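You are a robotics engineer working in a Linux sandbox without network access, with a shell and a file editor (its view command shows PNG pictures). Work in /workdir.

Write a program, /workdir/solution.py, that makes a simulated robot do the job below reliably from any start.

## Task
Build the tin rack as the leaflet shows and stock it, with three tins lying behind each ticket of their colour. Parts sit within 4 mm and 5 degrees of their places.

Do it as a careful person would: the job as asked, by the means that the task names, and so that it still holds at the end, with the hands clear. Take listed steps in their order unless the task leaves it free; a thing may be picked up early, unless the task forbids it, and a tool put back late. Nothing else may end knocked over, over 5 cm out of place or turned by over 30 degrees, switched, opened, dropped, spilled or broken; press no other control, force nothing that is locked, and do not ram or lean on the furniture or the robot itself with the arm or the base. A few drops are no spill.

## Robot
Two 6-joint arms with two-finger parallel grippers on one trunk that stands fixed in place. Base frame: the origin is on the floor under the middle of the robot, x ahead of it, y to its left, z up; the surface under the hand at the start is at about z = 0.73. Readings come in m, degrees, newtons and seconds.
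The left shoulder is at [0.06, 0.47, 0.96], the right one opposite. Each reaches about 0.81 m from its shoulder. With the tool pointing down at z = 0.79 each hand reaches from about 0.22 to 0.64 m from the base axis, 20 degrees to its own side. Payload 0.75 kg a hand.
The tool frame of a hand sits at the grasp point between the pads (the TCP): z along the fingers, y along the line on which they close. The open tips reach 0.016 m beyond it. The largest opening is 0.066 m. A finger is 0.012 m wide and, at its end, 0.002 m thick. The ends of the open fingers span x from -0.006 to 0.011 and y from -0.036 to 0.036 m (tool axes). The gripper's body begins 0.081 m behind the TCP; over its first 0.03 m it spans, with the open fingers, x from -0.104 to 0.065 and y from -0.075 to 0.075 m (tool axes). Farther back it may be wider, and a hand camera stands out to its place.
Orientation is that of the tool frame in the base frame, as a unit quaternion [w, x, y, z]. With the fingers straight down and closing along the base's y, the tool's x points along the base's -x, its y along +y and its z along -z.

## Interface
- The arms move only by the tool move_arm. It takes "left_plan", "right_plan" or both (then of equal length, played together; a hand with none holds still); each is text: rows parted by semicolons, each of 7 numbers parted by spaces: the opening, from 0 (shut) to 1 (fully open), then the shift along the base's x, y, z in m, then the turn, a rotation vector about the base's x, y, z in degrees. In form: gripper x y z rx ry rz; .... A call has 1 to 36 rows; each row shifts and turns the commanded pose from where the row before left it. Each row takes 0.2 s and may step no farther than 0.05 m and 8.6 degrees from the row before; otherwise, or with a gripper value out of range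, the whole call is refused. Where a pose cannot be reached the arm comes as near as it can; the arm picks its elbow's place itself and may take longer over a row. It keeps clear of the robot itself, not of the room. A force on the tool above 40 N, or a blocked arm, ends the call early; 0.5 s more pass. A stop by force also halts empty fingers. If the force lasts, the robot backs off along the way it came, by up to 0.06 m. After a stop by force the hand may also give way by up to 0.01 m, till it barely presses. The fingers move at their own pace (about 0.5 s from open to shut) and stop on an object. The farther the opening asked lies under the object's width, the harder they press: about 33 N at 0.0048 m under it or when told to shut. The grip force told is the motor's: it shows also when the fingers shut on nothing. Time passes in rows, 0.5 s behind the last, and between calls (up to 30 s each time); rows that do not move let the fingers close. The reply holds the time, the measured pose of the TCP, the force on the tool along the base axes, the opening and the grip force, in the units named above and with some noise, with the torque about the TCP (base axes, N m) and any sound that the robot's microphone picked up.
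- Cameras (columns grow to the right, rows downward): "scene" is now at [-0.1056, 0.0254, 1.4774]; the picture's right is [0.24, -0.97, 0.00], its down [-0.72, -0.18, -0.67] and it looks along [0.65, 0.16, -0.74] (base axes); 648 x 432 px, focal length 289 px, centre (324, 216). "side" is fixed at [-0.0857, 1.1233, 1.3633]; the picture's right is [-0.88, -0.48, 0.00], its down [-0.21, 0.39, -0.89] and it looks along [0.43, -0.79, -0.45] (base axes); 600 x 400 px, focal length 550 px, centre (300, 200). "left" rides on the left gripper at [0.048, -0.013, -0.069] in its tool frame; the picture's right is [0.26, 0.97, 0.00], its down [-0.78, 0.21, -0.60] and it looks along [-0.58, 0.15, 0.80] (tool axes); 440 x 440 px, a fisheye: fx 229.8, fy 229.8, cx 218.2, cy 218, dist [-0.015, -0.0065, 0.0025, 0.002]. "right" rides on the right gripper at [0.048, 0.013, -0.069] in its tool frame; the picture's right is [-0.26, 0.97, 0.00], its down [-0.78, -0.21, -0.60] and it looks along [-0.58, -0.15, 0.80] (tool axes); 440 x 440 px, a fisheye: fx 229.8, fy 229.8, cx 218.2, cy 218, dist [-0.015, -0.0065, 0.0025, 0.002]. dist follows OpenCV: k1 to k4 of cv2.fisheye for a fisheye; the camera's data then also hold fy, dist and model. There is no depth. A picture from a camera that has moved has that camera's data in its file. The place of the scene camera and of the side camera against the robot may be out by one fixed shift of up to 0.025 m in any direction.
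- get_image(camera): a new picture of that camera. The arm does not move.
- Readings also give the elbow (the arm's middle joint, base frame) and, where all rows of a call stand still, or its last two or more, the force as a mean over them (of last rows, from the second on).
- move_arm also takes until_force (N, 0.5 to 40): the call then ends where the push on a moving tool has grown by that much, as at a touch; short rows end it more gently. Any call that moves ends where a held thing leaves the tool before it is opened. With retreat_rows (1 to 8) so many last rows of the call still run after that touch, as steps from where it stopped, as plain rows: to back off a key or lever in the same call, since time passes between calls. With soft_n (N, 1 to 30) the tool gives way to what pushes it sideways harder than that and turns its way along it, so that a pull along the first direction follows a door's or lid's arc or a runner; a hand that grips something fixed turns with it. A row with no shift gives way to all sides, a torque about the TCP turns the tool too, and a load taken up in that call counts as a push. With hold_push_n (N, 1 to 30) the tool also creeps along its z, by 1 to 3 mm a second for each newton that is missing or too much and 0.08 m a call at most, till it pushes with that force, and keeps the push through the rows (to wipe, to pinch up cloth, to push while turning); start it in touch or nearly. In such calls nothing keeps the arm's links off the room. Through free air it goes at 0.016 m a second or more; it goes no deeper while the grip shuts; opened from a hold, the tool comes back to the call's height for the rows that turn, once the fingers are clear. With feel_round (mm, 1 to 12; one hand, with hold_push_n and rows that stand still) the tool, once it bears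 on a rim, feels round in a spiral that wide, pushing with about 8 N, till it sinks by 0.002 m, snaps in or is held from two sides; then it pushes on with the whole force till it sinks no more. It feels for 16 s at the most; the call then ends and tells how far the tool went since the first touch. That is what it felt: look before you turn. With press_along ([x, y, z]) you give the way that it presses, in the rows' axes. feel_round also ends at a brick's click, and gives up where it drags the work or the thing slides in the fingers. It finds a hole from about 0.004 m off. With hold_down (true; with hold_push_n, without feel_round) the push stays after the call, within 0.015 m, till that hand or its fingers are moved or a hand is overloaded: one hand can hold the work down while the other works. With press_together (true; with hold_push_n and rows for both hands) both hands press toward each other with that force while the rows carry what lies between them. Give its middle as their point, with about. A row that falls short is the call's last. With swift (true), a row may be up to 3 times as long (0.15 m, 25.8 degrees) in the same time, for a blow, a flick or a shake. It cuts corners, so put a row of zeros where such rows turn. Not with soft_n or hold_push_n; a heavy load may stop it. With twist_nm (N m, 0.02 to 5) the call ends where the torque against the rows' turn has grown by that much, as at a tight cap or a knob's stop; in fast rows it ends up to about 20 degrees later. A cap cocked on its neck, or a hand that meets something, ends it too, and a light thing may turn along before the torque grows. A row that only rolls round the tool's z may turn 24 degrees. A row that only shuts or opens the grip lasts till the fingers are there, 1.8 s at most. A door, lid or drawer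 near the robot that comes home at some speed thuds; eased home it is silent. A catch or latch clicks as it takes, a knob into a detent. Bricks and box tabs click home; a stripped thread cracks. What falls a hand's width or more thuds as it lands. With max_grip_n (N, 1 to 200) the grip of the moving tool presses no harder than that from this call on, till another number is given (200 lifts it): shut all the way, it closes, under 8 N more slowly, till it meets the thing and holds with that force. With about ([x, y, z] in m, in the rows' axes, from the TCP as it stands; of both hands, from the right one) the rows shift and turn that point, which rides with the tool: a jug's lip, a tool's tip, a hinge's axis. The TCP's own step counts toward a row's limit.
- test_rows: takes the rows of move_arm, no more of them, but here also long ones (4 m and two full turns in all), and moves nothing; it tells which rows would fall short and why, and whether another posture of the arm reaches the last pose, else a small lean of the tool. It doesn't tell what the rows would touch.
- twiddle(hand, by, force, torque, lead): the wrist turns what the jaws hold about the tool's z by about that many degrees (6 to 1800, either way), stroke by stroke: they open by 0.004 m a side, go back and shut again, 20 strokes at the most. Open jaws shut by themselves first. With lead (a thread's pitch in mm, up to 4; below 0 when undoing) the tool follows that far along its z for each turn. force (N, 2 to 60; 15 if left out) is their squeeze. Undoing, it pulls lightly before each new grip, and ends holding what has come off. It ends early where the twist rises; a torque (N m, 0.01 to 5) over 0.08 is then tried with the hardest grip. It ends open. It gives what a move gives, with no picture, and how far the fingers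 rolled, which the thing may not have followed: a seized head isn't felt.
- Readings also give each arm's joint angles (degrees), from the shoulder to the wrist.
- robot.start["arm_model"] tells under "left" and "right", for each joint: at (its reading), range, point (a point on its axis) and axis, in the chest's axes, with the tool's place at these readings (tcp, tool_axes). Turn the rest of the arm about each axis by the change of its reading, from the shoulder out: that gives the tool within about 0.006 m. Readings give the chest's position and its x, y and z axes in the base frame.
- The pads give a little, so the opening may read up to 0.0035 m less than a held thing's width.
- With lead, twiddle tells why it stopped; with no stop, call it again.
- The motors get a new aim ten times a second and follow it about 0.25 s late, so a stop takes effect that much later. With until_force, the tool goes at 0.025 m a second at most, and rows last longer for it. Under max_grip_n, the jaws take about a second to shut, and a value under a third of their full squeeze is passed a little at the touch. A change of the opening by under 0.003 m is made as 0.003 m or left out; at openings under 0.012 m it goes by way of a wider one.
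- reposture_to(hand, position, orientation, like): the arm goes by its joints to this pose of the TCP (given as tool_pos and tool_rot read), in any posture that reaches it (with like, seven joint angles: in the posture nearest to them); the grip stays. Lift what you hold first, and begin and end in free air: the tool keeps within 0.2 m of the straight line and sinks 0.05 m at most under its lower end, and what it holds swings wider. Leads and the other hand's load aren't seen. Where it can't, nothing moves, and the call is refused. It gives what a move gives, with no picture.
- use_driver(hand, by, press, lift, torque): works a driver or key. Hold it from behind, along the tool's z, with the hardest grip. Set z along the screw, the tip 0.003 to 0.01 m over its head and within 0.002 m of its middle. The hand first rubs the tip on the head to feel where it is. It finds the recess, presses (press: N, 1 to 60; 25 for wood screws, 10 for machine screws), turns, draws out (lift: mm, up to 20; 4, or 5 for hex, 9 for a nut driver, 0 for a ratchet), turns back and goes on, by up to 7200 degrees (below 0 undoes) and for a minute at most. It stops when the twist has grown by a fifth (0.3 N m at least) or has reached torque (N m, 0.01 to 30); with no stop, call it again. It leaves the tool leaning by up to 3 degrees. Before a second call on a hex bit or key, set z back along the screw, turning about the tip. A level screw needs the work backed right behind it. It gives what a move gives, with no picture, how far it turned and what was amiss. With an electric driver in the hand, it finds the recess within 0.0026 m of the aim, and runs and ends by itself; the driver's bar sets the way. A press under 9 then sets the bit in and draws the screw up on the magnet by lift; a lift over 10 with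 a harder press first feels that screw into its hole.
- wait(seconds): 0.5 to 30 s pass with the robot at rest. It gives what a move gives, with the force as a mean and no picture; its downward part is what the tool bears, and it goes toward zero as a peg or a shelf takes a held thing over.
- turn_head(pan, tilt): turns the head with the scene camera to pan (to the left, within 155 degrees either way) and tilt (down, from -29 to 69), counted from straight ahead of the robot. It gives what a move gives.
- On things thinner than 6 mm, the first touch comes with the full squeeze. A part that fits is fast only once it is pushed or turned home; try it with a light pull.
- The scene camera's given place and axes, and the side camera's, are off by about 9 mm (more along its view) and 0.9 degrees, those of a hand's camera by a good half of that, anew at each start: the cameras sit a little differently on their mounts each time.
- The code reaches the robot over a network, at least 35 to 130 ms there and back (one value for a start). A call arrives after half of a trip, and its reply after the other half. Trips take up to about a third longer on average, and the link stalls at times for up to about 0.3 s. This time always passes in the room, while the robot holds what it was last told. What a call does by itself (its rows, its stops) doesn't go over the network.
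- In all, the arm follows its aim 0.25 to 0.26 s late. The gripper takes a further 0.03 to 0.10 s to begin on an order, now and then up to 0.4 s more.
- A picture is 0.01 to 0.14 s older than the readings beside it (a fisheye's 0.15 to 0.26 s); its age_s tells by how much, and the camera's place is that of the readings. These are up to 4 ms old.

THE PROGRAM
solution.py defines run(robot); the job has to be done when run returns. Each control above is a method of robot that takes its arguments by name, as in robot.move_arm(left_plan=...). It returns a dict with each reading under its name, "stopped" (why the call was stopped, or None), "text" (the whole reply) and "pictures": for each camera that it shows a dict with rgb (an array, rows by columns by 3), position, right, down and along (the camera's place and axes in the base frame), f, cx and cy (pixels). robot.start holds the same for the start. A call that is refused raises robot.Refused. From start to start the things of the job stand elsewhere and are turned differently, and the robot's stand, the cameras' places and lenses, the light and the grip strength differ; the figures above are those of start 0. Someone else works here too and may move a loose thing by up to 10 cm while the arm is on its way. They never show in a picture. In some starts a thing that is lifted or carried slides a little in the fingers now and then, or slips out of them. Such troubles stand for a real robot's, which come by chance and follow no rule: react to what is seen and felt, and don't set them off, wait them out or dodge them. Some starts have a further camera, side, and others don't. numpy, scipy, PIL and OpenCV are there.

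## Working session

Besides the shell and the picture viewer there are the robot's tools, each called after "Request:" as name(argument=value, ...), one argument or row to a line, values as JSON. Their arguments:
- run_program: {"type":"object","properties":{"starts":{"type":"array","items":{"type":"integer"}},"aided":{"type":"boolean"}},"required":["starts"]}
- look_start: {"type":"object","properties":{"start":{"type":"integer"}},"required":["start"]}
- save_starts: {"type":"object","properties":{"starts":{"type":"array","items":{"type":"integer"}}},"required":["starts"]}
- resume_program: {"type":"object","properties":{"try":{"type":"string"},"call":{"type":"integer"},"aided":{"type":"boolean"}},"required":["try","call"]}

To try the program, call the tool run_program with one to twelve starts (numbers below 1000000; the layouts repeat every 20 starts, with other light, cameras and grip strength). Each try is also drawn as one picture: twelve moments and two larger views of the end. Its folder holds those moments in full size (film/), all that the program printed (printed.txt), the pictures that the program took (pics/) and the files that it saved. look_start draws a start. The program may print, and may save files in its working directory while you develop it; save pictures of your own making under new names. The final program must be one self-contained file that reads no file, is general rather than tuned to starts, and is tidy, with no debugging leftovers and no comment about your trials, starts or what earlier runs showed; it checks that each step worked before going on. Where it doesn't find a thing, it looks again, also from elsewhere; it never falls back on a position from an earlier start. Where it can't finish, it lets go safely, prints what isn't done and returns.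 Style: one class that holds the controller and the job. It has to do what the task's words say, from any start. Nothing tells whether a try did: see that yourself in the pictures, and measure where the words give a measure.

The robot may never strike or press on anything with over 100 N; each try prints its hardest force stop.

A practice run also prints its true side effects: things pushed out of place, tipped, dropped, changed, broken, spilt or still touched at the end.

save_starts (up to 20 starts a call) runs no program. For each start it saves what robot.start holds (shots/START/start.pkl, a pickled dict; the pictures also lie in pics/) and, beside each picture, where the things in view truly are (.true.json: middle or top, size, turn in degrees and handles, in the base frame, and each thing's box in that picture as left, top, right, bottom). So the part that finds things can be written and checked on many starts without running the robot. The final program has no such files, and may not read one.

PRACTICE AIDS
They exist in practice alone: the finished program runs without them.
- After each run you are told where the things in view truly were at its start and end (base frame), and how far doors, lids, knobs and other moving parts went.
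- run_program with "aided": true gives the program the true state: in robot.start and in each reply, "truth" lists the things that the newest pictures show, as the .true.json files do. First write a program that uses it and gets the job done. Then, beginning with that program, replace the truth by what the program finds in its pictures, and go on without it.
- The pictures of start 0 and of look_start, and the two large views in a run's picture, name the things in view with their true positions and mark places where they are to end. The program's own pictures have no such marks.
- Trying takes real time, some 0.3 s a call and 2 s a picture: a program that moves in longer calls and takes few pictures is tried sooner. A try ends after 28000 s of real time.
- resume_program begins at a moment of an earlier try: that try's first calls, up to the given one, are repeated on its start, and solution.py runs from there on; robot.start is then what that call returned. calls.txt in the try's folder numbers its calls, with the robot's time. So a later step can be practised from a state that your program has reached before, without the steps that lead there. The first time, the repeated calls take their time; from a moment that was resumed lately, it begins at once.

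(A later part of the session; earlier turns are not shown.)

```bash
cd /workdir; cat src/80_job.py src/90_run.py
```

```text
    # ------------------------------------------------------------ handling

    def feels(self, hand):
        """Whether the gap between the shut fingers is that of what they were to take."""
        arm = self.arms[hand]
        return max(arm.width - 4.5 * MM, 0.25 * MM) < arm.gap < arm.width + 2.5 * MM

    def sees(self, camera, name):
        """Looks at a thing; false if it should show and does not. One that lies free has to show plainly."""
        view = self.look(camera, name)
        count, share = view.matches[name]
        return count < 12 or (share >= 0.25 if self.holder(name) else share * self.coloured(view, name) >= 0.55)

    def take(self, hand, name, number, roll, waiting, symmetry=np.eye(4)):
        """Goes to a thing by way of a waiting pose, looks, and shuts the fingers on it by one of its grasps."""
        thing, arm, grasps = self.things[name], self.arms[hand], self.grasps[self.things[name].kind]
        grasp, pads, arm.width = grasps.poses[number], grasps.pads[number], grasps.widths[number]
        hold = symmetry @ rolled(grasp, roll)
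        if not self.travel(hand, waiting(self.pose(name) @ hold), opened(arm.width)):
            return False
        expected = self.frames[name].local
        seen = self.sees(hand, name)
        strayed = np.linalg.norm(apply(inv(expected) @ self.frames[name].local, thing.shape.middle) - thing.shape.middle)
        if not seen or (strayed > 8 * MM and not (thing.searches or self.holder(name))):
            thing.doubtful = not self.holder(name)
            return False
        tool = self.pose(name) @ hold
        if self.glide(hand, blend(waiting(tool), tool, 0.3), tool, pace=0.5):
            if edgewise(grasp) and not self.holder(name):
                self.press(hand, raised(tool, -3 * MM))
            self.grip(hand, 0)
            if self.feels(hand):
                self.hang(name, hand, symmetry)
                askew = abs(roll) * (1.0 if thing.kind == "ramp" else 0.2)
                self.assume(name, inv(grasp), spread(0.3, (0.6 + askew, 0, 0.6 + 0.1 * abs(roll))), (1, 3, 5), pads)
                self.loosen(name, spread((0.6, 0, 0.6), (0, 0.6, 0)), pads)
                arm.held = name
                return True
        self.grip(hand, opened(arm.width))
        self.glide(hand, waiting(tool))
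        thing.doubtful = not self.holder(name)
        return False

    def slide(self, name, move, handle):
        """Slides a thing by a move in its own axes, holding its own wall or that of a part in its clips."""
        frame, (wall, width) = self.frames[name], self.things[handle].shape.wall
        opening = (width + 20) * MM
        for _ in range(3):
            if not all(self.find_again(other) for other in (name, handle) if self.things[other].doubtful):
                return False
            grasps = np.array([inv(self.pose(name)) @ self.pose(handle) @ wall @ hand_pose((0, 0, 0), yaw, pitch)
                               for yaw in (0, 180) for pitch in range(-45, 46, 15)]) @ shift(z=-0.016)
            start, costs = frame.local, grasps[:, 2, 2]
            for local in (start @ move, start):
                frame.local = local
                costs = costs + [self.rate(hand, name, [(self.pose(name), 0, 0.0)], grasps, 0.05, opening)[0]
                                 for hand in HANDS]
            side, number = np.unravel_index(costs.argmin(), costs.shape)
            hand, grasp = HANDS[side], grasps[number]
            if not (np.isfinite(costs.min()) and self.travel(hand, approach(self.pose(name) @ grasp), opening)):
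                return False
            gripped = self.sees(hand, handle) and self.glide(hand, self.pose(name) @ grasp, pace=0.4)
            if gripped:
                self.grip(hand, 0)
                gripped = abs(self.arms[hand].gap / MM - width) < 5
            if gripped:
                self.glide(hand, self.pose(name) @ move @ grasp, pace=0.15, touching=True)
                self.assume(name, inv(self.pose(frame.parent)) @ self.pose(hand) @ inv(grasp), spread(3, 2.5),
                            (0, 1, 5), shift(*grasp[:3, 3]))
            self.grip(hand, opening)
            self.glide(hand, approach(self.pose(name) @ grasp))
            if gripped:
                self.look_over(name)
                return True
            self.things[handle].doubtful = True
        return False

    def make_room(self, name):
        """Slides a ramp that is hemmed in, or another one beside it, by its lip; tells whether it did."""
        ramps = [other for other, thing in self.things.items() if thing.kind == "ramp" and other not in self.seated
                 and not thing.doubtful and self.pose(other)[2, 2] > 0.95]
        if name in ramps and self.pick_cost(name) > 3:
            for ramp in sorted(ramps, key=lambda other: other != name):
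                move = self.best_move(ramp, cuboid((0, -15, 15), (-45, -25, 25, 45), [0]), lambda: self.pick_cost(name))
                if move is not None and self.slide(ramp, move, ramp):
                    return True
        return False

    def pick(self, name, seat):
        """Lifts a thing by the hand and the grasp that get it to its seat most easily; after misses, by others."""
        thing, support = self.things[name], self.frames[name].parent
        loads = solids(self.thing_pieces((name, "base", *KIT)))
        if clearance(apply(raised(self.pose(name), 15 * MM), thing.shape.skin), loads) < -2.5 * MM:
            raise RuntimeError(f"something lies on the {thing.kind}")
        onward = self.costs_to_go(name, seat, 2)
        rated = {hand: self.pick_costs(hand, name) for hand in HANDS}
        costs = np.array([rated[hand][0] + onward[hand] for hand in HANDS])
        costs += self.random.random(costs.shape) * max(thing.searches - 1, 0)
        if not np.isfinite(costs.min()):
            raise RuntimeError(f"no hand can bring the {thing.kind} to its place")
        side, number = np.unravel_index(costs.argmin(), costs.shape)
        hand, roll = HANDS[side], self.pick_ways(name)[rated[HANDS[side]][1][number]][1]
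        if self.take(hand, name, number, roll, approach):
            thing.origin, tool = self.pose(name), self.pose(hand)
            self.glide(hand, raised(tool, thing.shape.lift * MM), touching=True)
            if support:
                self.loosen(support, NUDGE)
            if self.pose(hand)[2, 3] - tool[2, 3] > (thing.shape.lift - 12) * MM:
                self.inspect(name, [hand])
            else:
                self.glide(hand, tool, pace=0.3, touching=True)
                self.let_go(hand, name, support)
                thing.doubtful = True

    def lose(self, hand, name):
        """Takes note that a thing has left the fingers, and lifts the hand off it."""
        self.hang(name, None)
        self.arms[hand].held, self.things[name].doubtful = None, True
        self.glide(hand, raised(self.pose(hand), 0.04))

    def hand_over(self, giver, name, costs):
        """Passes the held thing to the other hand, which takes it by the cheapest grasp that can be met."""
        taker, shape, grasps = OTHER[giver], self.things[name].shape, self.grasps[self.things[name].kind]
        for k in np.argsort(costs)[:min(12, np.isfinite(costs).sum())]:
            for meeting in self.meetings(giver, shape.turnover @ grasps.poses[k], grasps.widths[k]):
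                if not (self.travel(giver, meeting @ inv(self.frames[name].local)) and self.inspect(name, [giver])):
                    return
                if self.take(taker, name, k, 0, lambda T: T @ shift(z=-BACK_OFF), shape.turnover):
                    self.arms[giver].held = None
                    self.grip(giver, opened(self.arms[giver].width))
                    self.glide(giver, self.pose(giver) @ shift(z=-BACK_OFF))
                    self.loosen(name, spread((1, 0, 1), (0, 1, 0)), self.pads_on(taker, name))
                    self.look(giver, name)
                return
        raise RuntimeError(f"the hands cannot pass the {self.things[name].kind} between them")

    def watch(self, hand, name, stations):
        """Puts the free hand where its camera best sees the base and the other hand's load at the first station."""
        other, shape = OTHER[hand], self.things[name].shape
        working = [self.solve(other, tool) for tool in stations]
        pieces = sum((self.arm_pieces(other, joints, FULL_GAP) for joints in working), [])
        pieces += [(name, shape, tool @ self.frames[name].local) for tool in stations]
        obstacles = solids(pieces + self.thing_pieces() + [("room", ROOM, np.eye(4))])
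        target = apply(stations[0] @ self.frames[name].local, shape.middle)
        points, angles = self.moving_skin(hand, FULL_GAP), {side: arm.angles for side, arm in self.arms.items()}
        self.arms[other].angles = working[0] - self.arms[other].error
        views = []
        for wish in cuboid(range(-180, 180, 20), (12, 25, 40), (0.15, 0.2, 0.26, 0.33)):
            tool = self.viewpoint(hand, target, *wish, 18)
            joints = self.solve(hand, tool)
            if self.strain(hand, joints) < 0.6 and self.room_at(hand, joints, points, obstacles) >= NEAR:
                self.arms[hand].angles = joints - self.arms[hand].error
                owners = self.sample(self.views[hand], [name, "base"], 9).groups // 1000
                views.append((np.sum(owners == 0) * np.sqrt(min(np.sum(owners == 1), 120)), tool))
        for side, arm in self.arms.items():
            arm.angles = angles[side]
        views.sort(key=lambda view: -view[0])
        return any(self.travel(hand, tool, FULL_GAP, False) for score, tool in views[:4] if score > 0)

    def offset(self, name, seat):
        """How far a thing is from a seat, as a shift and a turn in the base's axes."""
        return difference(seat, inv(self.pose("base")) @ self.pose(name))

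    def above(self, name, way, height, x=0.0, y=0.0):
        """The tool's pose when the held thing is so many mm above and beside a pose on the base."""
        return self.pose("base") @ shift(x * MM, y * MM, height * MM) @ way @ inv(self.frames[name].local)

    def inspect(self, name, cameras):
        """Looks how a held thing lies in the fingers now."""
        hand = self.holder(name)
        self.loosen(name, SLIDE + WOBBLE, self.pads_on(hand, name))
        if not self.feels(hand):
            return False
        seen = [self.sees(camera, name) for camera in cameras]
        if not any(seen):
            self.find_in_hand(self.views[cameras[0]], name)
        return all(seen)

    def lower(self, hand, name, way, ledges, cameras):
        """Presses the held thing down past the ledges, circling where it catches; tells whether it is down."""
        caught = 0
        while caught < 4:
            height = self.offset(name, way)[2] / MM
            level = min(height, max([0] + [ledge for ledge in ledges if ledge < height + 2.5]))
            if level == 0 and self.things[name].kind == "tin":
                self.glide(hand, self.above(name, way, 0), pace=0.3, touching=True)
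            else:
                circle = [self.above(name, way, level, (0.5 + caught) * np.cos(angle), (0.5 + caught) * np.sin(angle))
                          for angle in np.arange(9) * np.pi / 3 if caught]
                self.press(hand, self.above(name, way, level), *circle)
            self.loosen("base", spread((0.7, 0.7, 0), (0, 0, 0.2)))
            reached = self.offset(name, way)[2] / MM
            if not self.feels(hand):
                return False
            if reached < 2.5 + 3.5 * (self.things[name].kind == "tin"):
                return True
            caught = caught + 1 if reached > level - 3 else 0
            if caught and not self.inspect(name, cameras):
                return False
        return False

    def place(self, hand, name, seat, way):
        """Lowers the held thing to a pose on the base, under both hands' cameras, and lets go."""
        shape, other = self.things[name].shape, OTHER[hand]
        drop = ramp_top(seat[0, 3] / MM) - ramp_top(way[0, 3] / MM) + (way[2, 3] - seat[2, 3]) / MM
        ledges = [ledge - drop for ledge in shape.ledges]
        if not (self.travel(hand, self.above(name, way, ledges[0] + 30)) and self.inspect(name, [hand])):
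            return
        stations = [self.above(name, way, height) for height in (ledges[0] + 8, 0, ledges[0] + 30)]
        cameras = [other, hand] if self.watch(other, name, stations + [approach(stations[1])]) else [hand]
        if not (self.glide(hand, *(self.above(name, way, ledges[0] + height) for height in (22, 10)), pace=0.4)
                and self.inspect(name, cameras)):
            return
        if not self.lower(hand, name, way, ledges, cameras):
            if self.feels(hand):
                self.glide(hand, raised(self.pose(hand), (ledges[0] + 20) * MM - self.offset(name, way)[2]),
                           touching=True)
            return
        self.let_go(hand, name, "base")
        if self.things[name].kind == "tin":
            self.assume(name, seat, spread((1.5, 3, 1), (0, 1, 1.5)))
        else:
            self.loosen(name, spread(0.9, 0.6))
        matches = [self.look(camera, name).matches[name] for camera in cameras]
        self.things[name].doubtful = not any(count >= 12 and share >= 0.55 for count, share in matches)

    def let_go(self, hand, name, support):
        tool = self.pose(hand)
        self.hang(name, support)
        self.arms[hand].held = None
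        self.glide(hand, tool, touching=True)
        self.grip(hand, self.arms[hand].width + RELEASE)
        self.glide(hand, approach(tool))

    def carry_on(self, hand, name, seat):
        """Seats the held thing, or passes it to the other hand if that is the better one for it."""
        grasps = self.grasps[self.things[name].kind]
        own, choice = self.place_costs(hand, name, seat, inv(self.frames[name].local)[None])
        index = np.argmin([np.linalg.norm(difference(G, inv(self.frames[name].local)) / spread(10, 10))
                           for G in grasps.poses])
        costs = np.where(grasps.apart[index], self.costs_to_go(name, seat, 1)[OTHER[hand]] + grasps.costs, np.inf)
        if own[0] + grasps.costs[index] > HANDOVER + costs.min() + 0.5:
            self.hand_over(hand, name, costs)
        elif np.isfinite(own[0]):
            self.place(hand, name, seat, inv(self.pose("base")) @ self.place_ways(name, seat)[choice[0]][0])
        else:
            raise RuntimeError(f"the {self.things[name].kind} is held so that it cannot be seated")

    def sits(self, name, seat):
        """Whether a thing is in its seat; a part that is all the way down has no play to the sides."""
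        limits = spread(8, (8, 180, 8)) if self.things[name].kind == "tin" else spread((6, 6, 3.5), 4)
        return (abs(self.offset(name, seat)) < limits).all()

    def bring(self, name, seat):
        """Takes a thing through whatever steps it still needs until it is seen in its seat."""
        thing = self.things[name]
        for _ in range(16):
            hand = self.holder(name)
            lost = [other for other in ("base", self.frames[name].parent, name)
                    if other in self.things and self.things[other].doubtful]
            if hand and not self.feels(hand):
                self.lose(hand, name)
            elif lost:
                guesses = [thing.origin, self.pose("base") @ seat] if lost[0] == name else []
                if not self.find_again(lost[0], *guesses):
                    raise RuntimeError(f"the {self.things[lost[0]].kind} is not to be found")
            elif hand:
                self.carry_on(hand, name, seat)
            elif self.sits(name, seat):
                self.hang(name, "base")
                if thing.kind != "tin":
                    self.assume(name, seat, spread(0.5, 0.5))
                self.seated[name] = seat
                return
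            elif not self.make_room(name):
                self.pick(name, seat)
        raise RuntimeError(f"the {thing.kind} would not go into its place")

    def put_down(self, hand):
        """Sets what a hand holds on a free part of the table, upright if it can; else on whatever is below it."""
        name = self.arms[hand].held
        shape, hanging = self.things[name].shape, shift(*-self.middle(name)) @ self.pose(name)
        hanging = raised(hanging, -apply(hanging, shape.skin)[:, 2].min())
        things = solids(self.thing_pieces([name]))
        places = shift(*self.random.uniform((0.32, -0.62, TABLE), (0.72, 0.62, TABLE), (400, 3)).T)
        places = places @ turn(2, self.random.uniform(-np.pi, np.pi, len(places)))
        ways = [(T @ rest, 0, cost) for rest, cost in ((shape.rests[0], 0.0), (hanging, 5.0)) for T in places
                if clearance(apply(T @ rest, shape.skin), things) > 15 * MM]
        grasp = inv(self.frames[name].local)
        if ways:
            costs, choice = self.rate(hand, name, ways, grasp[None], 0.05, self.arms[hand].width + RELEASE)
            if np.isfinite(costs[0]):
                self.travel(hand, raised(ways[choice[0]][0] @ grasp, 0.05))
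        tools = raised(self.pose(hand), -np.arange(0, 0.8, 0.002))
        room = clearance(apply(tools, self.moving_skin(hand, self.arms[hand].gap)), self.obstacles(hand))
        self.glide(hand, tools[np.argmax(room < MM)], pace=0.3, touching=True)
        self.let_go(hand, name, None)

    # ------------------------------------------------------------ the job

    def draw_nearer(self):
        """Slides the base a little if its back, where the header goes, is hard to reach."""
        header = next(name for name, thing in self.things.items() if thing.kind == "header")
        move = self.best_move("base", product((0, -20, -38), (0, -8, 8), (0, -4, 4, -8, 8)),
                              lambda: self.whole_cost(header, seats("header")[0]))
        if move is not None:
            self.slide("base", move, "base")

    def fetch_from_back(self, tray):
        """Draws a tray nearer if its hindmost divider is hard to reach, seats that, and pushes the tray back."""
        upright = [name for name in self.family(tray) if self.things[name].kind in ("divider", "header")]
        upright.sort(key=lambda name: self.middle(name)[0])
        if len(upright) > 1 and self.pick_cost(upright[-1]) > 2.4 and self.slide(tray, at(-72, 0, 0), upright[0]):
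            empty = self.empty(seats("divider"))
            self.bring(upright[-1], min(empty, key=lambda seat: self.whole_cost(upright[-1], seat)))
            self.slide(tray, at(45, 0, 0), upright[0])

    def empty(self, places):
        return [seat for seat in places if not any(np.allclose(seat, T) for T in self.seated.values())]

    def fill(self, kind, places, colour=None):
        """Brings things of a kind and colour to those of the places that are still empty."""
        while self.empty(places):
            for name, thing in self.things.items():
                if thing.doubtful and thing.searches < 3:
                    self.find_again(name)
            names = [name for name, thing in self.things.items() if thing.kind == kind and name not in self.seated
                     and colour in (None, self.colour(name))]
            if not names:
                raise RuntimeError(f"no {kind} is left for an empty place")
            empty = self.empty(places)
            placed = [(name, seat) for name in names for seat in empty if self.sits(name, seat)]
            _, name, number = self.match_up(names, empty)[0]
            self.bring(*(placed[0] if placed else (name, empty[number])))

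    def look_over(self, name):
        """Looks at the base or a tray with each hand from two sides; tells the best match of each thing on it."""
        best = {}
        for hand, azimuth in product(HANDS, (-45, 0)):
            if self.view_from(hand, name, azimuth, 50, 0.26):
                for other, (count, share) in self.views[hand].matches.items():
                    if count >= 12:
                        best[other] = max(best.get(other, 0), share)
        return best

    def check_rack(self):
        """Looks whether all that was seated still is; what is not, counts as not done again."""
        for name in self.seated:
            self.loosen(name, spread(0.7, 0.5))
        shares = self.look_over("base")
        amiss = [name for name, seat in self.seated.items() if shares.get(name, 1) < 0.4 or not self.sits(name, seat)]
        for name in amiss:
            self.things[name].doubtful = True
            del self.seated[name]
        return not amiss

    def steps(self):
        """The leaflet's steps, as the kind of thing, its places and its colour."""
        steps = [(kind, seats(kind), None) for kind in ("ramp", "divider", "header")]
        steps += [("ticket", [seat], colour) for colour, seat in zip(LANES, seats("ticket"))][::-1]
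        return steps + [("tin", [tin_seat(colour, row)], colour) for row in range(3) for colour in LANES]

    def work(self):
        self.survey()
        self.draw_nearer()
        for _ in range(3):
            for kind, places, colour in self.steps():
                if kind == "divider":
                    for tray in KIT:
                        self.fetch_from_back(tray)
                self.fill(kind, places, colour)
            if self.check_rack():
                return

    def leave(self):
        """Puts down what the hands hold, takes them clear, and prints what is not done."""
        for hand, arm in self.arms.items():
            if arm.held:
                self.put_down(hand)
        for hand in HANDS:
            self.park(hand)
        for kind, places, colour in self.steps():
            if self.empty(places):
                print(f"Not done: {len(self.empty(places))} x {colour + ' ' if colour else ''}{kind}")


def run(robot):
    builder = RackBuilder(robot)
    try:
        builder.work()
    except (RuntimeError, robot.Refused) as trouble:
        print(f"Stopped: {trouble}")
    finally:
        builder.leave()
```

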